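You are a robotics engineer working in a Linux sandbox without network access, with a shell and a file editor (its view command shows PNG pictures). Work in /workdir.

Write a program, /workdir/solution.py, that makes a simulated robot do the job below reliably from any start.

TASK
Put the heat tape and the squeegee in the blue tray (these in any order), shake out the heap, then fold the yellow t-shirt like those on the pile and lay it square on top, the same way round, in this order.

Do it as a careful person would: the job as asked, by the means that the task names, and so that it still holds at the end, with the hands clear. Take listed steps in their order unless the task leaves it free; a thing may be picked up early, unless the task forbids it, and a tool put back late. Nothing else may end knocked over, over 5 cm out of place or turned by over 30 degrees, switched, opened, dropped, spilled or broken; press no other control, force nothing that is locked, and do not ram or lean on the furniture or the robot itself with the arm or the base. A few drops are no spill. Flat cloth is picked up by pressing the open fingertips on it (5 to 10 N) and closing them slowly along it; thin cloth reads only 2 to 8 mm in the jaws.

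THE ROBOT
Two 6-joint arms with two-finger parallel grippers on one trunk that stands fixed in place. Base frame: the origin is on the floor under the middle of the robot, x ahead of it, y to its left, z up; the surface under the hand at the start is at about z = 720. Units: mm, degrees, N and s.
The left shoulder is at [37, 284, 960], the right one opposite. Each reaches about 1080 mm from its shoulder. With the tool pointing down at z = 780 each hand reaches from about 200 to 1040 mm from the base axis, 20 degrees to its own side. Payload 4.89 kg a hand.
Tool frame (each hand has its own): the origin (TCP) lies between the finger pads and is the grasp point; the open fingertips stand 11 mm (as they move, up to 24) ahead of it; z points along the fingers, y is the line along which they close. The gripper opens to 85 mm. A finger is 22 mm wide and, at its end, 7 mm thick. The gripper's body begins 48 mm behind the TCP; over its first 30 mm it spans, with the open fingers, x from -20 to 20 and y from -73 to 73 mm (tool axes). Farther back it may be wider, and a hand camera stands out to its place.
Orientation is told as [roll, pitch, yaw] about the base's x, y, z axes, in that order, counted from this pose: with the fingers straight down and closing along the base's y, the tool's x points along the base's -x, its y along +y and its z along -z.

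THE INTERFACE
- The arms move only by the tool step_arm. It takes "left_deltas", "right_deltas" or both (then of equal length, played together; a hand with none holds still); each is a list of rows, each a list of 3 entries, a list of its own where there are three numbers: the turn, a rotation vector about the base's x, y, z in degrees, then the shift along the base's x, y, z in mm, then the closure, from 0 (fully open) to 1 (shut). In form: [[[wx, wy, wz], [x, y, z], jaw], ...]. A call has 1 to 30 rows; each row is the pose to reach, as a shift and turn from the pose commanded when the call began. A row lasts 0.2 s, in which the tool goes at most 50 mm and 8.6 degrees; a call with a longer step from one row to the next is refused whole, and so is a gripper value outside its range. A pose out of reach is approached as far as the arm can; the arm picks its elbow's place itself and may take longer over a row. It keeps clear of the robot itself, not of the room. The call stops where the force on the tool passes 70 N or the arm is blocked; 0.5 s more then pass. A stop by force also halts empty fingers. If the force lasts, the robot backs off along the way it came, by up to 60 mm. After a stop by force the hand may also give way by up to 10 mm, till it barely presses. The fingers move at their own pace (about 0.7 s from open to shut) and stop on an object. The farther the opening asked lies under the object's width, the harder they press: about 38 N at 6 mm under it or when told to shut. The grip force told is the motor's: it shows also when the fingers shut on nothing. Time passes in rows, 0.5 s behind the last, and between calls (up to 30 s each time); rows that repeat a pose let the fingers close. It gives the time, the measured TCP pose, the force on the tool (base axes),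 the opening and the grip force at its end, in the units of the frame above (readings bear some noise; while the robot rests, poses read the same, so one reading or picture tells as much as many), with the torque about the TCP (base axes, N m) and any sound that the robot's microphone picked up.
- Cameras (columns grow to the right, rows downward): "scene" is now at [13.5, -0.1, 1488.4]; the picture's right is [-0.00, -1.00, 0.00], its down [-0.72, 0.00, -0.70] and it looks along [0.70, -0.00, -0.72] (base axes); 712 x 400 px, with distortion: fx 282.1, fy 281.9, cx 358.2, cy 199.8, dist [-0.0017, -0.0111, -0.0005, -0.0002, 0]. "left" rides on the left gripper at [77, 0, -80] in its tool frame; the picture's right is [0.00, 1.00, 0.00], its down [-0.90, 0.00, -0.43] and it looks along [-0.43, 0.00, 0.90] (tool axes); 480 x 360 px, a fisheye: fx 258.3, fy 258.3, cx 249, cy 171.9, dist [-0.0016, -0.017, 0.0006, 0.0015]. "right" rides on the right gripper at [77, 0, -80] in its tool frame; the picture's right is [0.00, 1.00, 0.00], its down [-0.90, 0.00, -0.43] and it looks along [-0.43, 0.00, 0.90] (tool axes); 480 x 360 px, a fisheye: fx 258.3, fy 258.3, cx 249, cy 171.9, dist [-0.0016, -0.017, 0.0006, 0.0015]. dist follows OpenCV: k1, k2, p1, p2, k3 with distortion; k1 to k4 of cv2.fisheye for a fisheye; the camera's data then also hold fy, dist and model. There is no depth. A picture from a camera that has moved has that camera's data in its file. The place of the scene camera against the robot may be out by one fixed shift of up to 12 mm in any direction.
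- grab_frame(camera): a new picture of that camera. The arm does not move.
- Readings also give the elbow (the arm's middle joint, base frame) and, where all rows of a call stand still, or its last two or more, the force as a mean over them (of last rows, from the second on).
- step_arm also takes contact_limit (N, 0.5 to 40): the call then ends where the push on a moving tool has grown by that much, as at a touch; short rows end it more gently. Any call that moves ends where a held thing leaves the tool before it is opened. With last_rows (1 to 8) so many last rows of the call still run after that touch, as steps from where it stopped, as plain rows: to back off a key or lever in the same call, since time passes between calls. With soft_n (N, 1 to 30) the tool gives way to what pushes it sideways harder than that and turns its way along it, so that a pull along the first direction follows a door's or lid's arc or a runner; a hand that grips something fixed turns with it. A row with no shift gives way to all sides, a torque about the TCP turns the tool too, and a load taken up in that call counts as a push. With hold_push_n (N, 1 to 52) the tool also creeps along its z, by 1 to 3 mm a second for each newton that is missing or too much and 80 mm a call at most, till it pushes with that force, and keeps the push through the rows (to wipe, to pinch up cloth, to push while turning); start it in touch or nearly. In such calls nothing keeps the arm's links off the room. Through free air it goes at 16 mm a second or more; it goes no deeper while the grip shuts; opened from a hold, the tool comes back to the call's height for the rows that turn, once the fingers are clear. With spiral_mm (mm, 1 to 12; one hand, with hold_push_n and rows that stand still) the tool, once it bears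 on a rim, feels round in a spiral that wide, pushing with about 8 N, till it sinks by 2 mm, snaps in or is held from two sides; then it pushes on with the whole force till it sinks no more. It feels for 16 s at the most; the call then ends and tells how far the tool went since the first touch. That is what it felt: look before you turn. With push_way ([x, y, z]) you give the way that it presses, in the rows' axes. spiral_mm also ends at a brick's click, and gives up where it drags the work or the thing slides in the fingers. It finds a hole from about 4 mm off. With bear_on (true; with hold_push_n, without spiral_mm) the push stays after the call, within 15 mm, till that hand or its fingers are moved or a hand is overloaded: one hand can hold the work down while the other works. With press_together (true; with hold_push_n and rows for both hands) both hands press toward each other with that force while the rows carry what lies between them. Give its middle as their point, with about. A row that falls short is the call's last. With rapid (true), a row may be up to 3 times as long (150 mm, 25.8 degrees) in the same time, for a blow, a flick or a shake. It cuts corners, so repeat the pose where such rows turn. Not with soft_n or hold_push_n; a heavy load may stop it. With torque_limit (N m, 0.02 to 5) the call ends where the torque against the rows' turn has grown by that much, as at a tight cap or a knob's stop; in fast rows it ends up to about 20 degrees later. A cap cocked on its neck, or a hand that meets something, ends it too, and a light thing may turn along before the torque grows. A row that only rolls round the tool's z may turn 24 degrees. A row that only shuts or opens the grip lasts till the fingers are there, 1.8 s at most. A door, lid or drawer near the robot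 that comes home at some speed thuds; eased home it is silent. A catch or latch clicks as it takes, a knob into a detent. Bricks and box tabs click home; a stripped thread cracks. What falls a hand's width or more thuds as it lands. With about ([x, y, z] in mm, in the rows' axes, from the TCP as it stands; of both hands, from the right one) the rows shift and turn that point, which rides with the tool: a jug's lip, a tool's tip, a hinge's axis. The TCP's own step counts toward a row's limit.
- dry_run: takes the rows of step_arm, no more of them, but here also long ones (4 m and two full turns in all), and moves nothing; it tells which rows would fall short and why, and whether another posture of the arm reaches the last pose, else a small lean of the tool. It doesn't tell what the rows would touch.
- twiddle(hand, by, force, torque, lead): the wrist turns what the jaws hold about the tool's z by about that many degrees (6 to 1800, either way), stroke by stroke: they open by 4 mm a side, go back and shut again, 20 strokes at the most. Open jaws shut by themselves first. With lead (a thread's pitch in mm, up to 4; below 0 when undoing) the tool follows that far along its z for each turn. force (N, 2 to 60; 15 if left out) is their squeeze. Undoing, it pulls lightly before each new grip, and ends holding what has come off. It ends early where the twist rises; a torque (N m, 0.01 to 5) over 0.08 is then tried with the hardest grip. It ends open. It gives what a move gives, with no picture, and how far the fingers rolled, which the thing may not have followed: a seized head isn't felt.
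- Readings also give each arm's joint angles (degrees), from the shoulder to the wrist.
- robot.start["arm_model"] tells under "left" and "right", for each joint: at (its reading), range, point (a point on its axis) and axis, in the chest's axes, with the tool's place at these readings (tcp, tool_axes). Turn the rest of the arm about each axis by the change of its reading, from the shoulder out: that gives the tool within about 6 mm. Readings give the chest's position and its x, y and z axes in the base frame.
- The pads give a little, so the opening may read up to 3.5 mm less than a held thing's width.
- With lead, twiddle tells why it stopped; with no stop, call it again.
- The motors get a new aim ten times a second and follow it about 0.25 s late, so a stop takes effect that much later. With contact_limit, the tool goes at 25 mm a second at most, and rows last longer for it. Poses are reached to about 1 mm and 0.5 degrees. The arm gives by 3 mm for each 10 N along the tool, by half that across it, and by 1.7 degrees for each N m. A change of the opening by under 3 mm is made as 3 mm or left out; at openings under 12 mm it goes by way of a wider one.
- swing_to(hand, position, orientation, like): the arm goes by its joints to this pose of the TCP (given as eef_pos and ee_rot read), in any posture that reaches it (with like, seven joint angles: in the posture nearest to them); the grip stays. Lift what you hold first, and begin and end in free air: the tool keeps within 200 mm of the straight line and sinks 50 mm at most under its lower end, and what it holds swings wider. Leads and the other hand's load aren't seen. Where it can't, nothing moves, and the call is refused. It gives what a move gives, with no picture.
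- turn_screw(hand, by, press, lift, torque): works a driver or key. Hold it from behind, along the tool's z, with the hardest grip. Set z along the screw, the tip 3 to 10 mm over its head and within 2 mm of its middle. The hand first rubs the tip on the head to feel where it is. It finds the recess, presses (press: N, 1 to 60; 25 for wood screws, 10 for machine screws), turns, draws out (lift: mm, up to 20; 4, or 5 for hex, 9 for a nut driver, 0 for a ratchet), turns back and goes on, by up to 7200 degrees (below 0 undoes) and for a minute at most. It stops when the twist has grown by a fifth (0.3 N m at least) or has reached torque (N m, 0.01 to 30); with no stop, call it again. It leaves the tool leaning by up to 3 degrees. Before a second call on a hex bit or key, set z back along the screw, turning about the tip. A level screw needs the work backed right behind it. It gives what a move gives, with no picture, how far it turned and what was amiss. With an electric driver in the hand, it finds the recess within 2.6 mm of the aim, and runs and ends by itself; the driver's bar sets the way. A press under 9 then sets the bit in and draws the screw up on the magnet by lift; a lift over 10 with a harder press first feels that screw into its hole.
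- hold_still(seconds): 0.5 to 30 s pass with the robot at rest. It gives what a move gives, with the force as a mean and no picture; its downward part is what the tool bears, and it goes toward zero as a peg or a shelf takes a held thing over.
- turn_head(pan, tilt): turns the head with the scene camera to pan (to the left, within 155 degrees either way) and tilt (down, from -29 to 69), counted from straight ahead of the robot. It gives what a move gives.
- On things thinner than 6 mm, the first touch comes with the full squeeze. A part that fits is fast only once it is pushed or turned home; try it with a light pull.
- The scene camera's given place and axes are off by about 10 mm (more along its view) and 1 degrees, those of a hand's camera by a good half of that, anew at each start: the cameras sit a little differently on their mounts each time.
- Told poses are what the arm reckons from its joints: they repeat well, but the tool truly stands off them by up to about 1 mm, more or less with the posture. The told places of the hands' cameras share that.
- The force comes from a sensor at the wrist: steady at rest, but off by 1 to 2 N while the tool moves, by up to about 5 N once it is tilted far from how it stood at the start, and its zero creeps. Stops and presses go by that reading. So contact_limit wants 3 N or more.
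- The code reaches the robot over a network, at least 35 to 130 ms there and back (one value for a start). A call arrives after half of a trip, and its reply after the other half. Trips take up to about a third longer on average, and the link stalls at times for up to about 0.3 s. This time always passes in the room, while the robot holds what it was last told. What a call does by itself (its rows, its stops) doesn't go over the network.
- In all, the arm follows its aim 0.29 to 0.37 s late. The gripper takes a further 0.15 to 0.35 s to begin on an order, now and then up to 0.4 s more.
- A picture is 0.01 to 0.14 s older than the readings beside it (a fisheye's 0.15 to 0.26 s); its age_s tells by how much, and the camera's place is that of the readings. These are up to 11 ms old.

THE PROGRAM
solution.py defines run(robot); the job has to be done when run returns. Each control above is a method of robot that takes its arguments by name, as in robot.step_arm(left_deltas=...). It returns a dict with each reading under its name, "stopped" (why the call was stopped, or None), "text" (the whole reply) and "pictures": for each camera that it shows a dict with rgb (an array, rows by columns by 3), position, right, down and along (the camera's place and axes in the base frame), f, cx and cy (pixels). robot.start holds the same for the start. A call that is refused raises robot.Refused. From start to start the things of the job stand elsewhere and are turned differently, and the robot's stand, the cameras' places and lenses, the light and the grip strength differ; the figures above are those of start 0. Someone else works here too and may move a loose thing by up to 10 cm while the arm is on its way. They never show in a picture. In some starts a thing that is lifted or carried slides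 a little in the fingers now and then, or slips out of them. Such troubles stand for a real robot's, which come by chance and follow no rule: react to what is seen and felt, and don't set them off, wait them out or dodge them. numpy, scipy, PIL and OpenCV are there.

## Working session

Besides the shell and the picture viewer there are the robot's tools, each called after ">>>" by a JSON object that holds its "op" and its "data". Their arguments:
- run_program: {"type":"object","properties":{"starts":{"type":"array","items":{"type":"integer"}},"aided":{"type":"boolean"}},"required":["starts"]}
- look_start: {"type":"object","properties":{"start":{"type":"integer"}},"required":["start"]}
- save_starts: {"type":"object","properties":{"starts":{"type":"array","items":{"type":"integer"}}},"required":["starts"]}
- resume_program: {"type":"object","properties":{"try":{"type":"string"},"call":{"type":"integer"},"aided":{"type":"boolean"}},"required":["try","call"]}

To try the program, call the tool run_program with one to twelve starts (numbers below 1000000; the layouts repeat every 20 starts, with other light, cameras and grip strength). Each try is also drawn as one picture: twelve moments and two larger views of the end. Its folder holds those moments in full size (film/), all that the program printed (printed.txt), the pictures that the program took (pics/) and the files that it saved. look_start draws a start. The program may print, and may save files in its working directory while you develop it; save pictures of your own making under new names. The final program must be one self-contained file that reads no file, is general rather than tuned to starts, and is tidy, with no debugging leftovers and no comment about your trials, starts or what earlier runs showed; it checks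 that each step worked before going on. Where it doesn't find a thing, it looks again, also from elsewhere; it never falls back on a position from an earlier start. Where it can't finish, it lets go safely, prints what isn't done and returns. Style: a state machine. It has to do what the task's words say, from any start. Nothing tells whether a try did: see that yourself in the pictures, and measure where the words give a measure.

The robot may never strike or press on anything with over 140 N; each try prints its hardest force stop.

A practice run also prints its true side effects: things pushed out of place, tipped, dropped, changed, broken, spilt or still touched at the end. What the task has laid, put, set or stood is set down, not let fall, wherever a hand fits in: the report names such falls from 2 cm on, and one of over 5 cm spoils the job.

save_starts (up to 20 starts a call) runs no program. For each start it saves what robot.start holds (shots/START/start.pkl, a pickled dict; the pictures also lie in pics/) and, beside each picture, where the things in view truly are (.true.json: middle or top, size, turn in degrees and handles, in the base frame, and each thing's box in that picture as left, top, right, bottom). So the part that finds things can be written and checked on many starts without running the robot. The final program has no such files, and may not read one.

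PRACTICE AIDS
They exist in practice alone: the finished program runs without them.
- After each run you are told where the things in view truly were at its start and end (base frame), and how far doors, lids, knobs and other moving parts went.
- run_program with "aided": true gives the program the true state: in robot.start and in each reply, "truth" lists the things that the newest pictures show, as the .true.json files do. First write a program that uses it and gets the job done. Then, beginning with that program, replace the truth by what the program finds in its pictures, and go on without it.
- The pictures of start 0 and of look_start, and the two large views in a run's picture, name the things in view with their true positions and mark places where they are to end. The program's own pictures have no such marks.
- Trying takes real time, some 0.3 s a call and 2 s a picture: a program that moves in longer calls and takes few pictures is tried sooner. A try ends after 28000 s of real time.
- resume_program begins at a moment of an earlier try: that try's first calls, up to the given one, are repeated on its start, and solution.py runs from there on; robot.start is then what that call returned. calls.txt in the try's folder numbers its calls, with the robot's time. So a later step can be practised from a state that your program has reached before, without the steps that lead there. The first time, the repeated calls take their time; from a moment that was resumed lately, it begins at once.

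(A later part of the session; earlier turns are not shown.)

```bash
cd /workdir && cat src/a_core.py
```

```text
"""Put the tape and the squeegee in the tray, shake out the t-shirt, fold it and lay it on the pile.

Lengths are in mm, angles in degrees and forces in N, in the robot's base frame.
"""
from collections import namedtuple
from contextlib import suppress
from itertools import product, takewhile

import cv2
import numpy as np
from scipy.optimize import least_squares, minimize
from scipy.spatial.distance import cdist
from scipy.spatial.transform import Rotation
from scipy.stats import theilslopes

HANDS = ("left", "right")
SIDE = {"left": 1, "right": -1}
OTHER = {"left": "right", "right": "left"}
TABLE = 720.0
OPEN = 85.0
NODS = (0, 8, -8, 16, -16, 24, -24, 32, -32)

Leg = namedtuple("Leg", "poses speed rows ramp", defaults=(240.0, 1, False))
SETTLE = Leg({}, rows=2)


class Setback(Exception):
    """A step did not work; the robot has to let go, look again and go on from what it sees."""


# ---------------------------------------------------------------- geometry

def way(angle):
    return np.array([np.cos(np.radians(angle)), np.sin(np.radians(angle))])


def heading(vector):
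    return float(np.degrees(np.arctan2(vector[1], vector[0])))


def length(vector):
    return np.linalg.norm(vector, axis=-1)


def wrap(angle, centre=0.0, period=360.0):
    return (angle - centre + period / 2) % period - period / 2 + centre


def at(xy, z):
    return np.array([xy[0], xy[1], z], float)


def tilt(lean):
    return Rotation.from_rotvec([lean[1], -lean[0], 0.0], degrees=True)


def tip_reach(width):
    """How far the fingertips stand ahead of the TCP at this opening."""
    return 11.0 + 0.93 * (np.sqrt(57.15 ** 2 - (width / 2 - 4.9) ** 2) - 43.0)


class Pose(namedtuple("Pose", "pos yaw lean width", defaults=(0.0, (0.0, 0.0), OPEN))):
    """A hand whose camera looks along the heading yaw and whose jaws close across it.

    The fingers point down, and along the horizontal vector lean by as many degrees as it is long.
    """

    @classmethod
    def with_tips(cls, tip, yaw, lean=(0.0, 0.0), width=0.0):
        return cls(tip - tilt(lean).apply([0.0, 0.0, -tip_reach(width)]), yaw, lean, width)

    @property
    def rot(self):
        return tilt(self.lean) * Rotation.from_euler("z", self.yaw, degrees=True)

    @property
    def pointing(self):
        return tilt(self.lean).apply([0.0, 0.0, -1.0])

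    @property
    def tip(self):
        return self.pos + self.pointing * tip_reach(self.width)

    def nodded(self, angle):
        """The same fingertips with the hand leaned along its heading, which keeps both of them level."""
        return Pose.with_tips(self.tip, self.yaw, self.lean + angle * way(self.yaw), self.width)

    def shifted(self, shift):
        return self._replace(pos=self.pos + shift)

    def toward(self, goal, part):
        return Pose(*(np.add(old, part * np.subtract(new, old)) for old, new in zip(self, goal)))


PARK = {hand: Pose(np.array([450.0, 450.0 * side, 1050.0]), -90.0 * side) for hand, side in SIDE.items()}


def bar(centre, span, facing=0.0, lean=(0.0, 0.0)):
    """Both hands shut, side by side across the heading facing, with their cameras outward."""
    return {hand: Pose.with_tips(centre + at(side * span / 2 * way(facing + 90), 0), facing - 90 * side, lean)
            for hand, side in SIDE.items()}


def nodded(frame, nods):
    return {hand: pose.nodded(nods[hand]) for hand, pose in frame.items()}


def retreat(frame):
    """The poses by which open hands leave cloth that they have laid down: back along the fingers, then up."""
    back = {hand: pose.shifted((0, 0, 8) - 38 * pose.pointing)._replace(width=35.0) for hand, pose in frame.items()}
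    return [back, {hand: pose.shifted((0, 0, 50))._replace(lean=np.multiply(pose.lean, 0.7)) for hand, pose in back.items()}]


# ---------------------------------------------------------------- arms

def arm_shape(hand, pose):
    """Balls (x, y, z, radius) that cover the arm in this pose, and the reach it has to spare."""
    side, up = SIDE[hand], np.array([0.0, 0.0, 1.0])
    camera, jaws, fingers = pose.rot.apply([[-1.0, 0, 0], [0, 1.0, 0], [0, 0, -1.0]])
    shoulder, flange = np.array([60.0, 420.0 * side, 960.0]), pose.pos - 241.7 * fingers
    swing = heading(flange - shoulder) + side * np.degrees(np.arcsin(133.3 / max(length((flange - shoulder)[:2]), 134.0)))
    out, inward = at(way(swing), 0), at(way(swing - 90 * side), 0)
    link = np.cross(fingers, -side * inward)
    link /= length(link)
    wrist = flange - 99.7 * link
    far, high = (wrist - shoulder) @ out, wrist[2] - shoulder[2]
    spare = 817.0 - np.hypot(far, high)
    chord = 817.0 - max(spare, 0.1)
    rise = np.arctan2(high, far) + np.arccos((425.0 ** 2 + chord ** 2 - 392.2 ** 2) / (850.0 * chord))
    elbow = shoulder + 425.0 * (np.cos(rise) * out + np.sin(rise) * up)
    palm, spread = pose.pos - 60 * fingers, jaws * (8 + pose.width / 2)
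    limbs = [(elbow, elbow + 150 * inward, 60), (elbow, wrist - 126 * inward, 40), (wrist - 148 * inward, wrist, 42),
             (wrist - 20 * link, flange, 42), (flange - 20 * fingers, pose.pos - 95 * fingers, 42),
             (palm - spread, palm + spread, 23), (palm, pose.pos + 12 * fingers, 12 + pose.width / 4),
             (pose.pos - 100 * fingers + 60 * camera, pose.pos - 95 * fingers + 80 * camera, 24)]
    return np.vstack([np.linspace([*a, r], [*b, r], 2 + int(length(b - a) / 25)) for a, b, r in limbs]), spare


def arm_gap(left, right):
    return (cdist(left[:, :3], right[:, :3]) - left[:, 3:] - right[:, 3]).min()


class Arms:
    """Moves the hands through absolute poses and keeps track of the poses last commanded."""

    def __init__(self, robot):
        self.robot = robot
        self.reading = robot.start
        self.pose = {hand: self.measured(hand, Pose(None)) for hand in HANDS}

    def measured(self, hand, near):
        rot = Rotation.from_euler("xyz", self.reading[hand + "_ee_rot"], degrees=True)
        fingers = rot.apply([0.0, 0.0, -1.0])
        lean = np.degrees(np.arctan2(length(fingers[:2]), -fingers[2])) * way(heading(fingers))
        yaw = heading((tilt(lean).inv() * rot).apply([1.0, 0.0, 0.0]))
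        return Pose(np.array(self.reading[hand + "_eef_pos"], float), wrap(yaw, near.yaw), lean, near.width)

    def force(self, hand):
        return np.array(self.reading[hand + "_force"], float)

    def opening(self, hand):
        return self.reading[hand + "_gripper_width"]

    def holds(self, hand):
        return self.opening(hand) > self.pose[hand].width + 1.5

    def shifted(self, hands, shift=(0, 0, 0), width=None):
        """The present poses, shifted and with another opening."""
        poses = {hand: self.pose[hand].shifted(shift) for hand in hands}
        return poses if width is None else {hand: pose._replace(width=width) for hand, pose in poses.items()}

    def move(self, *legs, **options):
        """Plays the legs. Returns whether a contact_limit ended them; any other stop is a setback."""
        rows = self.rows_for(legs, 3 if options.get("rapid") else 1)
        while rows:
            count = len(list(takewhile(lambda row: all(abs(pose.yaw - self.pose[hand].yaw) < 165 for hand, pose in row.items()),
                                       rows[:30])))
            stopped, rows = self.play(rows[:count], options), rows[count:]
            if stopped and "contact_limit" in options and "left the tool" not in stopped:
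                return True
            if stopped:
                raise Setback(f"the arms were stopped: {stopped}")
        return False

    def route(self, goal, speed=240.0):
        """Legs to the goal poses: both hands at once or, where the arms would meet on the way, one after the other."""
        def gap(legs):
            return min(arm_gap(*(arm_shape(hand, row.get(hand, self.pose[hand]))[0] for hand in HANDS))
                       for row in self.rows_for(legs, 1))

        firsts = [[]] + [[Leg({hand: pose}, speed)] for hand, pose in goal.items()]
        firsts += [[Leg({hand: PARK[hand]}, speed), Leg({OTHER[hand]: goal[OTHER[hand]]}, speed)]
                   for hand in HANDS if len(goal) == 2]
        return max((first + [Leg(goal, speed)] for first in firsts), key=lambda legs: min(gap(legs), 20.0))

    def nods_for(self, frames, empty=False):
        """The least nod of each hand with which the arms get through these poses; empty hands may come by a detour."""
        def options(hand):
            for nod in NODS if hand in frames[0] else NODS[:1]:
                balls, spare = zip(*(arm_shape(hand, frame.get(hand, self.pose[hand]).nodded(nod)) for frame in frames))
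                if min(spare) > 8:
                    yield nod, balls

        ranked = []
        for (left, left_balls), (right, right_balls) in product(*map(options, HANDS)):
            gap = min(map(arm_gap, left_balls, right_balls))
            if gap > 5:
                ranked.append((left ** 2 + right ** 2 + 100 * max(0.0, 25 - gap), left, right))
        for _, *pair in sorted(ranked)[:25]:
            nods = dict(zip(HANDS, pair))
            first, *rest = (nodded(frame, nods) for frame in frames)
            if self.can_follow((self.route(first) if empty else [Leg(first)]) + [Leg(frame) for frame in rest]):
                return nods
        raise Setback("the arms have no room for the next move")

    def can_follow(self, legs):
        rows = self.rows_for(legs, 1)
        rows = [rows[index] for index in np.unique(np.linspace(0, len(rows) - 1, 30).round().astype(int))]
        try:
            return "fall short" not in self.robot.dry_run(**self.deltas(rows))["text"]
        except self.robot.Refused:
            return False

    def rows_for(self, legs, haste):
        now = {hand: self.pose[hand] for hand in HANDS if any(hand in leg.poses for leg in legs)}
        rows = []
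        for leg in legs:
            goal, count = {**now, **leg.poses}, leg.rows
            for hand, old in now.items():
                nod = length(np.subtract(goal[hand].lean, old.lean))
                turn = np.hypot(nod, abs(goal[hand].yaw - old.yaw) + 0.5 * nod * bool(goal[hand].yaw != old.yaw))
                count = max(count, length(goal[hand].pos - old.pos) / (0.2 * leg.speed), turn / (8.4 * haste))
                if not leg.ramp:
                    now[hand] = old._replace(width=goal[hand].width)
            count = int(np.ceil(count))
            rows += [{hand: old.toward(goal[hand], step / count) for hand, old in now.items()} for step in range(1, count + 1)]
            now = goal
        return rows

    def deltas(self, rows):
        return {hand + "_deltas": [[(row[hand].rot * self.pose[hand].rot.inv()).as_rotvec(degrees=True).tolist(),
                                    (row[hand].pos - self.pose[hand].pos).tolist(),
                                    float(np.clip(1 - row[hand].width / OPEN, 0, 1))] for row in rows]
                for hand in rows[0]}

    def play(self, rows, options):
        """Plays the rows in one call. Returns why the hands did not get to their end, or None."""
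        try:
            self.reading = self.robot.step_arm(**self.deltas(rows), **options)
        except self.robot.Refused as refusal:
            raise Setback(f"a move was refused: {refusal}") from refusal
        stopped = self.reading["stopped"] or ("a pose is out of reach" if "out of reach" in self.reading["text"] else None)
        for hand, goal in rows[-1].items():
            self.pose[hand] = self.measured(hand, goal) if stopped else goal
        return stopped
```

```bash
cd /workdir && cat src/b_eyes.py
```

```text
# ---------------------------------------------------------------- seeing

TABLE_COLOUR = np.array([125.0, 160.0, 140.0])
FINGER_ROW = 200


def project(picture, points):
    x, y, z = np.moveaxis((points - picture["position"]) @ picture["axes"].T, -1, 0)
    k = picture["dist"]
    if picture["model"] == "fisheye":
        radius = np.maximum(np.hypot(x, y), 1e-9)
        angle = np.arctan2(radius, z)
        scale = angle * (1 + k[0] * angle ** 2 + k[1] * angle ** 4 + k[2] * angle ** 6 + k[3] * angle ** 8) / radius
        u, v = x * scale, y * scale
        valid = (angle < 0.95) & (picture["fy"] * v + picture["cy"] < FINGER_ROW)
    else:
        a, b = x / np.maximum(z, 1.0), y / np.maximum(z, 1.0)
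        r2 = np.minimum(a * a + b * b, 3.0)
        scale = 1 + k[0] * r2 + k[1] * r2 ** 2 + k[4] * r2 ** 3
        u = a * scale + 2 * k[2] * a * b + k[3] * (r2 + 2 * a * a)
        v = b * scale + k[2] * (r2 + 2 * b * b) + 2 * k[3] * a * b
        valid = r2 < 3.0
    u, v = picture["f"] * u + picture["cx"], picture["fy"] * v + picture["cy"]
    rows, columns = picture["rgb"].shape[:2]
    return u.astype(np.float32), v.astype(np.float32), valid & (u > 1) & (v > 1) & (u < columns - 2) & (v < rows - 2)


def disc(radius):
    return cv2.getStructuringElement(cv2.MORPH_ELLIPSE, (2 * int(radius) + 1,) * 2)


def grown(mask, cells):
    return (cv2.dilate if cells > 0 else cv2.erode)(mask.astype(np.uint8), disc(abs(cells))) > 0


def blobs(mask, least):
    """The connected parts of at least so many cells, holes filled, largest first."""
    outlines, _ = cv2.findContours(mask.astype(np.uint8), cv2.RETR_EXTERNAL, cv2.CHAIN_APPROX_NONE)
    outlines = sorted((o for o in outlines if cv2.contourArea(o) >= least), key=cv2.contourArea, reverse=True)
    return [cv2.drawContours(np.zeros(mask.shape, np.uint8), [o], 0, 1, -1) > 0 for o in outlines]


class Colours:
    """Sorts white-balanced pixels by the colours of the things in this job."""

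    def __init__(self, rgb):
        self.rgb = rgb
        red, green, blue = np.moveaxis(rgb / (rgb.max(-1, keepdims=True) + 1.0), -1, 0)
        lit = rgb.max(-1) > 25
        self.yellowness = (np.minimum(red, green) - blue) * lit * (green > 0.75 * red) * (green < 1.15 * red)
        self.yellow = self.yellowness > 0.35
        self.blue = lit & (blue - red > 0.24) & (blue - green > 0.1)
        self.redness = lit * (red - green)
        self.orange = (self.redness > 0.17) & (blue < green)
        self.green = lit & (green - red > 0.36) & (green - blue > 0.22)
        self.table = lit & (green - red > 0.1) & (green - red < 0.36) & (green > blue) & (green - blue < 0.25)


class TopView(Colours):
    """Pictures laid out on a level plane; each cell comes from the picture that sees it most steeply."""

    def __init__(self, pictures, z, centre=(730.0, 0.0), half=(400.0, 620.0), cell=2.0):
        self.cell = cell
        self.xy = np.stack(np.meshgrid(*(c + np.arange(-h, h, cell) for c, h in zip(centre, half)), indexing="ij"), -1)
        points = np.dstack([self.xy, np.full(self.xy.shape[:2], z)])
        rgb, steepest = np.zeros(points.shape, np.float32), np.zeros(points.shape[:2])
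        for picture in pictures:
            u, v, valid = project(picture, points)
            steep = valid * (picture["position"][2] - z) / length(points - picture["position"])
            better = steep > steepest
            rgb[better], steepest[better] = cv2.remap(picture["rgb"], u, v, cv2.INTER_LINEAR)[better], steep[better]
        self.seen = steepest > 0
        super().__init__(rgb)

    def on_table(self):
        """Blanks what lies beyond the table's edges."""
        cells = [np.argwhere(part)[:, ::-1] for part in blobs(grown(self.table, -2), 4000 / self.cell ** 2)]
        if cells:
            top = cv2.fillConvexPoly(np.zeros(self.seen.shape, np.uint8), cv2.convexHull(np.int32(np.vstack(cells))), 1)
            super().__init__(self.rgb * top[..., None])
        return self

    def stars(self):
        """The middles of the whole blue prints that have yellow all round them."""
        return [self.xy[blob].mean(0) for blob in blobs(self.blue, 900 / self.cell ** 2)
                if (self.yellowness[grown(blob, 14 / self.cell) & ~grown(blob, 9 / self.cell)] > 0.28).mean() > 0.75]


def nudged(picture, error):
    """The picture with its camera shifted and turned by error, which is given in the camera's own axes."""
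    turn = Rotation.from_rotvec(error[3:], degrees=True).as_matrix()
    return {**picture, "position": picture["position"] + error[:3] @ picture["axes"], "axes": turn.T @ picture["axes"]}


class Eyes:
    """Takes white-balanced pictures and corrects the hand cameras for the way they sit on their mounts."""

    def __init__(self, robot):
        self.robot = robot
        self.error = {camera: np.zeros(6) for camera in robot.start["pictures"]}
        self.gain = {camera: self.balance(picture["rgb"]) for camera, picture in robot.start["pictures"].items()}

    @staticmethod
    def balance(rgb):
        pixels = rgb.reshape(-1, 3).astype(float)
        red, green, blue = pixels.T
        table = (green > 80) & (green > 1.08 * red) & (green > blue) & (blue > 0.9 * red)
        return TABLE_COLOUR / np.median(pixels[table], 0) if table.sum() > 2000 else np.ones(3)

    def look(self, camera):
        raw = self.robot.grab_frame(camera=camera)["pictures"][camera]
        picture = {**raw, "rgb": (raw["rgb"] * self.gain[camera]).astype(np.float32),
                   "position": np.array(raw["position"], float),
                   "axes": np.array([raw["right"], raw["down"], raw["along"]], float)}
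        return nudged(picture, self.error[camera])

    def calibrate(self, sightings, guess):
        """Fits the mounts to sightings (hand, picture, point on the ray) of one spot. Returns the spot and the worst miss."""
        def misses(unknown):
            spot, errors = unknown[:3], dict(zip(HANDS, unknown[3:].reshape(2, 6)))
            rows = []
            for hand, picture, point in sightings:
                true = nudged(picture, errors[hand])
                ray = (picture["axes"] @ (point - picture["position"])) @ true["axes"]
                rows.append(np.cross(spot - true["position"], ray / length(ray)))
            return np.concatenate(rows + [0.7 * unknown[3:] / np.tile(np.repeat([4.0, 0.4], 3), 2)])

        result = least_squares(misses, np.r_[guess, np.zeros(12)])
        worst = length(result.fun[:-12].reshape(-1, 3)).max()
        if worst < 3.0:
            self.error.update(zip(HANDS, result.x[3:].reshape(2, 6)))
        return result.x[:3], worst


Box = namedtuple("Box", "centre facing long wide")
Shirt = namedtuple("Shirt", "points hidden print_up view")


def box_round(points, facing=0.0):
    """The smallest rectangle round the points; its long measure runs along the side nearest to the heading facing."""
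    angle = wrap(cv2.minAreaRect(points.astype(np.float32))[2], facing, 90.0)
    axes = np.array([way(angle), way(angle + 90)])
    low, high = (points @ axes.T).min(0), (points @ axes.T).max(0)
    return Box((low + high) / 2 @ axes, angle, *(high - low))


def offset_in(box, points):
    """Where points lie from the middle of a box, along it and to its left."""
    return (points - box.centre) @ np.array([way(box.facing), way(box.facing + 90)]).T


def outside(box, points):
    """How far points lie outside a box."""
    return (np.abs(offset_in(box, points)) - (box.long / 2, box.wide / 2)).max(-1)


def long_box(points):
    """The smallest rectangle round the points, facing along its longer side."""
    return max(box_round(points, 45.0), box_round(points, 135.0), key=lambda box: box.long)


def parts_of_size(view, mask, least, most):
    """The connected parts, without their thin offshoots, whose area lies between these bounds."""
    mask = grown(grown(mask, -1.5 / view.cell), 1.5 / view.cell)
    return [part for part in blobs(mask, least / view.cell ** 2) if part.sum() * view.cell ** 2 < most]


def find_tray(view):
    parts = parts_of_size(view, grown(grown(view.blue, 3 / view.cell), -3 / view.cell), 6000, 25000)
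    return long_box(view.xy[parts[0]]) if parts else None


def find_tape(view):
    parts = [part for part in parts_of_size(view, view.orange, 900, 5500) if (view.redness[part] > 0.24).mean() > 0.25]
    return long_box(view.xy[max(parts, key=lambda part: (view.redness[part] > 0.24).sum())]) if parts else None


def find_squeegee(view):
    """Finds the green blade; the handle lies along that side of it which is redder."""
    parts = parts_of_size(view, view.green, 300, 2500)
    if not parts:
        return None
    blade = long_box(view.xy[parts[0]])
    along, aside = ((view.xy - blade.centre) @ way(blade.facing + turn) for turn in (0, 90))
    side = max((1, -1), key=lambda side: view.redness[(np.abs(along) < 25) & (np.abs(side * aside - 19) < 7)].mean())
    return blade._replace(centre=blade.centre + 11 * side * way(blade.facing + 90))


# ---------------------------------------------------------------- the shirt's shape

SHIRT_LENGTH = 442.0
HALF_OUTLINE = np.array([(10, 0), (0, 50), (45, 135), (126, 240), (205, 176), (192, 150), (SHIRT_LENGTH, 147)], float)
OUTLINE = np.vstack([HALF_OUTLINE, HALF_OUTLINE[:0:-1] * [1, -1]])
MIDDLE = np.array([200.0, 0.0])
PRINT = np.array([155.0, 0.0])
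NECK = np.array([45.0, 0.0])
NECKLINE = np.array([(20, 0) + 55 * way(angle) for angle in range(-55, 56, 5)])
SHOULDER = np.array([36.0, 115.0])
SLEEVE_TIP, HEM_CORNER = HALF_OUTLINE[3], HALF_OUTLINE[-1]


class Lie(namedtuple("Lie", "x y facing crease depth")):
    """How the shirt lies: the place of its middle, the heading from collar to hem, and one straight fold.

    Points of the shirt are (down from the collar, sideways). Those more than depth from its middle, along the
    heading crease, are folded over or under.
    """

    def beyond(self, points):
        return (points - MIDDLE) @ way(self.crease) - self.depth

    def place(self, points):
        points = np.asarray(points, float)
        folded = points - MIDDLE - 2 * np.maximum(self.beyond(points), 0)[..., None] * way(self.crease)
        return folded @ np.array([way(self.facing), way(self.facing + 90)]) + (self.x, self.y)

    def parts(self):
        """The outlines of the two sides of the fold, as they lie."""
        over = self.beyond(OUTLINE)
        parts = ([], [])
        for a, b, s, t in zip(OUTLINE, np.roll(OUTLINE, -1, 0), over, np.roll(over, -1)):
            parts[int(s > 0)].append(a)
            if (s > 0) != (t > 0):
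                for part in parts:
                    part.append(a + (b - a) * s / (s - t))
        return [self.place(part) for part in parts if len(part) > 2]

    def bare(self, point, margin):
        """Whether this point of the shirt is at least margin away from the fold and from the other side of it."""
        over = float(self.beyond(np.asarray(point, float)))
        twin = point - 2 * over * way(self.crease)
        return abs(over) > margin and cv2.pointPolygonTest(OUTLINE.astype(np.float32), tuple(twin), True) < -margin

    def drawn(self, origin, cell, size):
        image = np.zeros((size, size), np.uint8)
        for part in self.parts():
            cv2.fillPoly(image, [np.int32((part[:, ::-1] - origin[::-1]) / cell * 16)], 1, shift=4)
        return image


def shows_neckline(view, lie):
    """Whether the deep seam round the front of the collar is in view."""
    light = view.rgb[..., :2].sum(-1)
    dark = cv2.morphologyEx(light, cv2.MORPH_BLACKHAT, disc(2)) / (light + 20)
    seams = np.array([lie.place(NECKLINE + shift) for shift in product(np.arange(-13, 14, 1.5), np.arange(-15, 16, 2))])
    cells = ((seams - view.xy[0, 0]) / view.cell).astype(np.float32)
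    return np.percentile(cv2.remap(dark, cells[..., 1], cells[..., 0], cv2.INTER_LINEAR), 30, axis=1).max() > 0.03


def lies_face_up(shirt, lie):
    """Whether that part of the shirt which is not folded over has its front up."""
    if shows_neckline(shirt.view, lie):
        return lie.beyond(NECK) <= 0
    if shirt.print_up:
        return lie.beyond(PRINT) <= 0
    return lie.beyond(NECK if lie.bare(NECK, 10) else PRINT) > 0


class Body(namedtuple("Body", "collar facing across long")):
    """An outspread shirt: the middle of its collar, the headings from there to its hem and along the hem, and its length."""

    @classmethod
    def of(cls, points):
        """Measures cloth that lies with its collar toward the robot."""
        x, y = points.T
        marks = np.percentile(y[(x > x.max() - 120) & (x < x.max() - 70)], np.linspace(8, 92, 22))
        across = heading((theilslopes([x[np.abs(y - mark) < 3].max() for mark in marks], marks)[0], 1.0))
        down = points @ way(across - 90)
        collar, waist = points[down < down.min() + 30].mean(0), points[(down > down.max() - 70) & (down < down.max() - 25)].mean(0)
        body = cls(collar, heading(waist - collar), across, None)
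        top = body.measure(points)[0].min()
        return body._replace(collar=body.place(top, 0), long=body.hem(points) - top)

    def hem(self, points):
        """How far down the cloth reaches about its middle."""
        down, out = self.measure(points)
        return np.median([down[np.abs(out - mark) < 3].max(initial=0) for mark in range(-70, 71, 10)])

    @property
    def shear(self):
        return wrap(self.across - 90 - self.facing)

    def place(self, down, out):
        return self.collar + down * way(self.facing) + out * way(self.across)

    def measure(self, points):
        """How far points lie down from the collar and out to the left."""
        return np.linalg.solve(np.array([way(self.facing), way(self.across)]).T, (points - self.collar).T)


def radii(points):
    """The middle of the points and how far they reach from it, in steps of five degrees."""
    offsets = points - points.mean(0)
    reach = np.zeros(72)
    np.maximum.at(reach, np.floor(np.degrees(np.arctan2(offsets[:, 1], offsets[:, 0])) / 5).astype(int) % 72, length(offsets))
    return points.mean(0), reach


class Matcher:
    """Finds the lie that best explains the shirt's silhouette."""

    CELL, SIZE, NO_FOLD = 4.0, 200, 400.0

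    def __init__(self):
        self.lies = [Lie(0, 0, 0, 0, self.NO_FOLD)]
        self.lies += [Lie(0, 0, 0, crease, depth) for crease in range(0, 360, 6)
                      for depth in np.arange(0, ((OUTLINE - MIDDLE) @ way(crease)).max(), 12)]
        origin = np.full(2, -400.0)
        shapes = [radii(np.argwhere(lie.drawn(origin, 5.0, 160)) * 5.0 + origin) for lie in self.lies]
        self.middles, self.reaches = (np.array(column) for column in zip(*shapes))

    def seeds(self, points, flat):
        middle, reach = radii(points)
        reaches = self.reaches[:1] if flat else self.reaches
        misfit = np.stack([np.abs(reaches - np.roll(reach, -step)).mean(1) for step in range(72)], 1)
        seeds = []
        for index, step in (divmod(rank, 72) for rank in np.argsort(misfit, axis=None)[:600]):
            x, y = middle - self.middles[index] @ np.array([way(5 * step), way(5 * step + 90)])
            lie = self.lies[index]._replace(x=x, y=y, facing=5.0 * step)
            if all(length(lie.place(OUTLINE) - other.place(OUTLINE)).mean() > 40 for other in seeds):
                seeds.append(lie)
            if len(seeds) == (5 if flat else 14):
                break
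        return seeds

    def fit(self, points, hidden, flat=False, seeds=None):
        """Returns the misfit, which is under 0.2 where the lie explains the silhouette well, and the lie."""
        origin = points.mean(0) - self.CELL * self.SIZE / 2

        def cells(xy):
            return tuple(np.clip(np.round((xy - origin) / self.CELL).astype(int), 0, self.SIZE - 1).T)

        seen = np.zeros((self.SIZE, self.SIZE), np.uint8)
        seen[cells(points)] = 1
        weight = np.minimum(sum(cv2.distanceTransform(part, cv2.DIST_L2, 3) for part in (seen, 1 - seen)), 5) / seen.sum()
        weight[cells(hidden)] = 0
        free = 3 if flat else 5
        results = []
        for lie in seeds or self.seeds(points, flat):
            def misfit(values):
                return float(weight[Lie(*values, *lie[free:]).drawn(origin, self.CELL, self.SIZE) != seen].sum())

            values = np.array(lie[:free], float)
            for scale in (1.0, 0.4):
                simplex = np.vstack([values, values + scale * np.diag([12, 12, 5, 5, 14][:free])])
                result = minimize(misfit, values, method="Nelder-Mead",
                                  options={"initial_simplex": simplex, "xatol": 0.7, "fatol": 0.002, "maxfev": 200})
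                values = result.x
            results.append((result.fun, Lie(*values, *lie[free:])))
        return min(results, key=lambda result: result[0])
```

```bash
cd /workdir && sed -n 1,330p src/c_job.py
```

```text
# ---------------------------------------------------------------- the job

BOARD, TRAY_RIM, PILE_TOP = 729.0, 759.0, 771.0
PILE_PRINT = 45.0
HALF_ROOM = 278.0
TIME_ALLOWED, TIME_TO_REDO = 1800.0, 650.0
STAR_VIEWS = (("right", 0, 0, (30, 180, 350)), ("right", 0, 0, (30, -200, 350)), ("right", 160, 0, (30, 0, 130)),
              ("right", 90, 20, (30, 0, 130)), ("right", 90, -25, (30, 0, 130)), ("right", 0, 0, (30, 0, 100)),
              ("left", 0, -30, (30, 100, 380)), ("left", 0, -35, (30, 0, 130)))

Thing = namedtuple("Thing", "name find z reach width slot")
Thing.__doc__ = "How a thing is found, how high and how far from its middle it shows, its width in the jaws and its place in the tray."
TRAY = Thing("tray", find_tray, TRAY_RIM - 2, 130.0, None, None)
TAPE = Thing("heat tape", find_tape, 740.0, 60.0, 54.0, 33.0)
SQUEEGEE = Thing("squeegee", find_squeegee, 745.0, 70.0, 36.0, -38.0)
SQUEEGEE_BY_ENDS = SQUEEGEE._replace(width=70.0)

Bite = namedtuple("Bite", "opening depth meet thickness")
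Bite.__doc__ = "A pinch across an edge: how far in from it the inner finger stands, and where the fingers meet."
Grip = namedtuple("Grip", "start meet axis yaw opening thickness")


def edge_grip(edge, inward, yaw, bite):
    return Grip(edge + (bite.depth - bite.opening / 2) * way(inward), edge + bite.meet * way(inward), inward,
                wrap(inward - 90, yaw, 180), bite.opening, bite.thickness)


def corner_grip(hand, points, corner):
    inward = heading(points[length(points - corner) < 45].mean(0) - corner)
    spot = corner + 20 * way(inward)
    return Grip(spot, spot, inward + 90, wrap(inward, -90 * SIDE[hand], 180), 45.0, 0.0)


def grip_pose(grip, surface):
    slope = np.degrees(np.arctan2(grip.thickness, grip.opening))
    return Pose.with_tips(at(grip.start, surface + grip.thickness / 2), grip.yaw, slope * way(grip.axis), grip.opening)


def edge_near(points, spot, inward):
    """The outermost point of the cloth on the line through spot that runs along the heading inward."""
    along, aside = (points - spot) @ way(inward), (points - spot) @ way(inward + 90)
    near = (np.abs(aside) < 6) & (np.abs(along) < 70)
    if not near.any():
        raise Setback("the cloth's edge is not where it was expected")
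    return spot + along[near].min() * way(inward)


def finger_room(spot, yaw, opening, boxes):
    """How far the open fingers at spot would stay from the sides of these boxes."""
    fingers = [spot + side * (opening / 2 + 10) * way(yaw + 90) + edge * way(yaw) for side in (1, -1) for edge in (-10, 10)]
    return min(np.abs(outside(box, np.array(fingers))).min() for box in boxes) - 13


def lay_frames(end, span, drop, facing, surface, surplus, lean):
    """The poses by which two hands lay down cloth that hangs drop below them, drawing it against the heading facing."""
    path = ((drop + surplus, drop + 25), (drop + surplus - 20, drop - 15), (drop + surplus / 3 - 40, drop - 40), (60, 45), (0, 18))
    return [bar(at(end + to_go * way(facing), surface + height), span, facing, lean * way(facing)) for to_go, height in path]


class Job:
    """A state machine: each state does one step, checks it and returns the next state."""

    SHOULDER_BITE = Bite(45.0, 35.0, 20.0, 3.0)
    FLAP_BITE = Bite(34.0, 25.0, 25.0, 3.0)
    HEM_BITE = Bite(45.0, 36.0, 18.0, 7.0)
    PACKET_BITE = Bite(60.0, 48.0, 22.0, 15.0)
    FOLD_AT = (85.0, 83.0)

    def __init__(self, robot):
        self.arms, self.eyes, self.matcher = Arms(robot), Eyes(robot), Matcher()
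        self.to_do = ["stowing the heat tape and the squeegee", "folding the t-shirt and laying it on the pile"]
        self.resume = self.calibrate
        self.setbacks = self.stow_tries = self.lays = 0
        self.star = self.pile = self.clear = self.middle = self.near = None
        self.shirt = self.lie = self.face_up = self.body = self.holder = None
        self.sides_to_fold = []

    def work(self):
        state = self.calibrate
        while state and self.arms.reading["time_s"] < TIME_ALLOWED and self.setbacks < 8:
            try:
                state = state()
            except Setback as setback:
                print(f"Setback: {setback}.")
                self.setbacks += 1
                state = self.recover
        self.stand_clear()
        print("Not done: " + "; ".join(self.to_do) + "." if self.to_do else "Done.")

    # ------------------------------------------------------------ looking

    def look_from(self, hand, pose):
        self.arms.move(Leg({hand: pose}, 400), SETTLE, rapid=True)
        return self.eyes.look(hand)

    def survey(self, y=0.0):
        near, far = Pose(at((535, y), 1095)), Pose(at((730, y), 1050), 0, (10, 0))
        self.arms.move(*self.arms.route({"left": PARK["left"], "right": far}, 400), SETTLE, rapid=True)
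        return [self.eyes.look("right"), self.look_from("right", near)]

    def locate(self, thing):
        """Finds a thing from high up, if need be from several places, and measures it from close by."""
        for y in self.star[1] + np.array([0, 200, -150, 400]):
            box = thing.find(TopView(self.survey(y), thing.z, (730, y), (400, 400), 1.5).on_table())
            for _ in range(3 if box else 0):
                picture = self.look_from("right", Pose(at(box.centre + (30, 0), 890)))
                guess, box = box, thing.find(TopView([picture], thing.z, box.centre, (thing.reach,) * 2, 0.5))
                if not box:
                    break
                if length(box.centre - guess.centre) < 15:
                    return box
        raise Setback(f"the {thing.name} is not in view")

    def cloth_in(self, pictures):
        view = TopView(pictures, TABLE + 4)
        parts = blobs(grown(grown(((view.yellowness > 0.2) | view.blue) & self.clear, 2), -2), 300)
        if not parts:
            return None
        return Shirt(view.xy[parts[0]], view.xy[grown(parts[0], 40) & ~(view.seen & self.clear)],
                     (view.blue & grown(parts[0], -3)).sum() * view.cell ** 2 > 100, view)

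    def see_shirt(self):
        for aside in (-30, -200, 150):
            self.shirt = self.cloth_in(self.survey(self.middle + aside))
            if self.shirt:
                return self.shirt
        raise Setback("the shirt is not in view")

    def see_pile(self, z):
        """The box round the pile and the points that it covers, measured at the height z."""
        for _ in range(3):
            view = TopView([self.look_from("right", Pose(self.star + (52, 0, 340)))], z, self.star[:2], (280, 260), 1.0)
            parts = blobs(grown(grown(view.yellow, -3), 3), 15000)
            if not parts:
                break
            box = box_round(view.xy[parts[0]])
            shift = box.centre - PILE_PRINT * way(box.facing) - self.star[:2]
            self.star = self.star + at(shift, 0)
            if length(shift) < 30:
                return box, view.xy[parts[0]]
        raise Setback("the pile is not in view")

    def see_print(self):
        """Where the print on top of the pile is, from two views of it; None if it does not show."""
        sightings = []
        for aside in (100, -100):
            picture = self.look_from("right", Pose(self.star + (30, aside, 300)))
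            stars = TopView([picture], PILE_TOP, self.star[:2], (130, 130), 1.0).stars()
            if not stars:
                return None
            sightings.append((picture["position"], at(stars[0], PILE_TOP) - picture["position"]))
        (first, ray), (second, other) = sightings
        return first + ray * np.linalg.lstsq(np.array([ray, -other]).T, second - first, rcond=None)[0][0]

    # ------------------------------------------------------------ handling rigid things

    def touch_down(self, z):
        """Lowers the right hand gently until it touches something or its fingertips are at z. Returns their height."""
        arms = self.arms
        arms.move(Leg(arms.shifted(["right"], (0, 0, z - arms.pose["right"].tip[2])), 25), contact_limit=4.0)
        return arms.pose["right"].tip[2]

    def pick(self, thing, spot, yaw):
        arms, opening = self.arms, min(thing.width + 20, OPEN)
        arms.move(Leg({"right": Pose.with_tips(at(spot, TRAY_RIM + 12), yaw, width=opening)}), SETTLE)
        floor = self.touch_down(TABLE - 4)
        if floor > BOARD + 10:
            raise Setback(f"something is in the way of the fingers at the {thing.name}")
        grip = Pose.with_tips(at(spot, floor + 5), yaw, width=thing.width)
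        arms.move(Leg({"right": grip._replace(width=opening)}), Leg({"right": grip._replace(width=thing.width - 9)}, rows=5))
        self.check_grasp(thing)

    def check_grasp(self, thing):
        if not -6 < self.arms.opening("right") - thing.width < 6:
            raise Setback(f"the {thing.name} is not between the fingers")

    def carry(self, thing, spot, yaw):
        """Takes the held thing to spot, just above the tray's rim, and lowers it. Returns whether it came to stand low."""
        arms = self.arms
        up = arms.pose["right"].shifted((0, 0, TRAY_RIM + 15 - arms.pose["right"].tip[2]))
        arms.move(Leg({"right": up}, 100), Leg({"right": up._replace(pos=at(spot, up.pos[2]), yaw=yaw)}, 100), SETTLE)
        self.check_grasp(thing)
        return self.touch_down(TABLE - 4) < TRAY_RIM - 9

    def release(self, thing):
        arms, opening = self.arms, thing.width + 10
        arms.move(Leg(arms.shifted(["right"], (0, 0, 0.5), opening), rows=3), SETTLE, Leg(arms.shifted(["right"], (0, 0, 70), opening), 120))

    def make_room(self, squeegee, tray):
        """Takes the squeegee by its ends and sets it aside if the fingers don't fit beside it. Returns whether it did."""
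        def room(spot):
            return finger_room(spot, squeegee.facing, SQUEEGEE.width + 20, (tray, self.pile))

        spots = [squeegee.centre + shift * way(squeegee.facing + 90) for shift in sorted(range(-45, 46, 5), key=abs)]
        spots = [spot for spot in spots if min(outside(tray, spot), outside(self.pile, spot)) > 20]
        spot = max(spots, key=lambda spot: min(room(spot), 12.0), default=squeegee.centre)
        if room(squeegee.centre) > -2 or room(spot) < room(squeegee.centre) + 5:
            return False
        yaw = wrap(squeegee.facing + 90, 0, 180)
        self.pick(SQUEEGEE_BY_ENDS, squeegee.centre, yaw)
        self.carry(SQUEEGEE_BY_ENDS, spot, yaw)
        self.release(SQUEEGEE_BY_ENDS)
        return True

    # ------------------------------------------------------------ handling cloth

    def check_hold(self, hands):
        for hand in hands:
            if not self.arms.holds(hand):
                raise Setback(f"the {hand} hand holds no cloth")

    def pinch(self, grips, then=(), surface=TABLE):
        """Presses the open fingertips on the cloth and closes them slowly along it.

        The hands nod so that they can also go through the poses then. Returns these poses with the same nods.
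        """
        arms = self.arms

        def raised(height):
            return {hand: grip_pose(grip, surface + height) for hand, grip in grips.items()}

        def pressed(height):
            return {hand: pose.shifted((0, 0, 11 * np.sin(np.radians(abs(nods[hand])))))
                    for hand, pose in nodded(raised(height), nods).items()}

        nods = arms.nods_for([raised(75), raised(0), *then], empty=True)
        arms.move(*arms.route(pressed(75)), Leg(pressed(22)), SETTLE)
        rest = {hand: arms.force(hand)[2] for hand in grips}
        arms.move(Leg(pressed(6)), Leg(pressed(-1), rows=2), Leg({}))
        for _ in range(3):
            excess = {hand: arms.force(hand)[2] - rest[hand] - 7.5 for hand in grips}
            if max(map(abs, excess.values())) < 3.5:
                break
            arms.move(Leg({hand: arms.pose[hand].shifted((0, 0, np.clip(0.3 * excess[hand], -3, 12))) for hand in grips}), SETTLE)
        shut = {hand: Pose.with_tips(arms.pose[hand].tip + at(grip.meet - grip.start, 0), grip.yaw, arms.pose[hand].lean)
                for hand, grip in grips.items()}
        arms.move(Leg(shut, rows=max(grip.opening for grip in grips.values()) / 7, ramp=True), Leg({}))
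        self.check_hold(grips)
        return [nodded(frame, nods) for frame in then]

    def let_go(self, hands):
        opened = self.arms.shifted(hands, width=35.0)
        back, up = retreat(opened)
        self.arms.move(Leg(opened), SETTLE, Leg(back, 150), Leg(up))

    def shake(self, hands):
        high, low = self.arms.shifted(hands), self.arms.shifted(hands, (0, 0, -130))
        self.arms.move(*[Leg(low, 700), Leg({}), Leg(high, 700), Leg({})] * 2, rapid=True)
        self.check_hold(hands)

    def trail(self, holder, shake):
        """Lets the shirt hang from one hand and then draws it out over the table toward that hand's side."""
        arms, side, free = self.arms, SIDE[holder], OTHER[holder]

        def both(holder_y, holder_z, free_y):
            return {holder: Pose.with_tips(at((500, self.middle + side * holder_y), holder_z), -90 * side, (0, -16 * side)),
                    free: Pose(at((500, self.middle + side * free_y), 1000), 90 * side)}

        top = both(-180, 1215, -500)
        halfway = arms.pose[holder].toward(top[holder], 0.5)
        arms.move(Leg({holder: halfway._replace(pos=at(halfway.pos, 1160)), free: top[free]}), Leg(top))
        self.check_hold([holder])
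        if shake:
            self.shake([holder])
        arms.move(Leg(both(260, 880, -50), 220), SETTLE)
        self.check_hold([holder])

    def take_tail(self, holder):
        """Pinches the end of the trailing shirt with the free hand."""
        arms, side, free = self.arms, SIDE[holder], OTHER[holder]
        tail = self.cloth_in([self.eyes.look(free)])
        tail = tail or self.cloth_in([self.look_from(free, arms.pose[free].nodded(20).shifted((0, 50 * side, 0)))])
        if not tail:
            raise Setback("the end of the shirt is not in view")
        self.pinch({free: corner_grip(free, tail.points, tail.points[np.argmin(side * tail.points[:, 1])])})

    def stretch(self, centre, slack, taut):
        """Draws the hands apart until the cloth between them is straight. Returns their distance."""
        self.arms.move(Leg(bar(centre, slack)), SETTLE)
        self.check_hold(HANDS)
        self.arms.move(Leg(bar(centre, taut), 25), contact_limit=3.5)
        span = self.arms.pose["left"].pos[1] - self.arms.pose["right"].pos[1] - 6
        self.arms.move(Leg(bar(centre, span)))
        return span

    def lay(self, frames):
        nods = self.arms.nods_for(frames + retreat(frames[-1]))
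        first, *rest = (nodded(frame, nods) for frame in frames)
        self.arms.move(Leg(first), SETTLE, *(Leg(frame, 180) for frame in rest))
        self.check_hold(HANDS)
        self.let_go(HANDS)
        self.setbacks = 0

    def turn_over(self, grips, targets, height):
        """Pinches a flap with both hands, carries it over in an arc and sets it down."""
        back = way(heading(sum(grips[hand].meet - targets[hand] for hand in HANDS)))
        arc = []
        for part in np.linspace(0, 1, 9)[1:]:
            arc.append({})
            for hand, grip in grips.items():
                chord = at(targets[hand] - grip.meet, height)
                tip = at(grip.meet, TABLE + 0.38 * length(chord) * np.sin(np.pi * part)) + chord * (1 - np.cos(np.pi * part)) / 2
                arc[-1][hand] = Pose.with_tips(tip, grip.yaw, 35 * part * back)
        arc = self.pinch(grips, arc + retreat(arc[-1]))[:len(arc)]
        self.arms.move(*(Leg(frame, 170) for frame in arc))
        self.check_hold(HANDS)
        self.let_go(HANDS)

    def stand_clear(self):
        """Sets down what the hands still hold and parks them, as far as that can be done."""
        arms = self.arms
        lifted = [hand for hand in HANDS if arms.holds(hand) and arms.pose[hand].tip[2] > TABLE + 60]
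        with suppress(Setback):
            if self.middle is None and arms.holds("right"):
                self.touch_down(TABLE - 4)
            elif lifted:
                arms.move(Leg({hand: bar(at((560, self.middle), TABLE + 50), 220)[hand] for hand in lifted}, 150))
        for hand in HANDS:
            with suppress(Setback):
                arms.move(Leg(arms.shifted([hand], width=min(arms.opening(hand) + 25, OPEN))), SETTLE)
        for hand in HANDS * 2:
            with suppress(Setback):
                arms.move(Leg(arms.shifted([hand], (0, 0, max(0.0, 880 - arms.pose[hand].pos[2])))))
        for hand in HANDS * 2:
            with suppress(Setback):
                arms.move(*arms.route({hand: PARK[hand]}))

    # ------------------------------------------------------------ states: preparing and stowing

    def calibrate(self):
```

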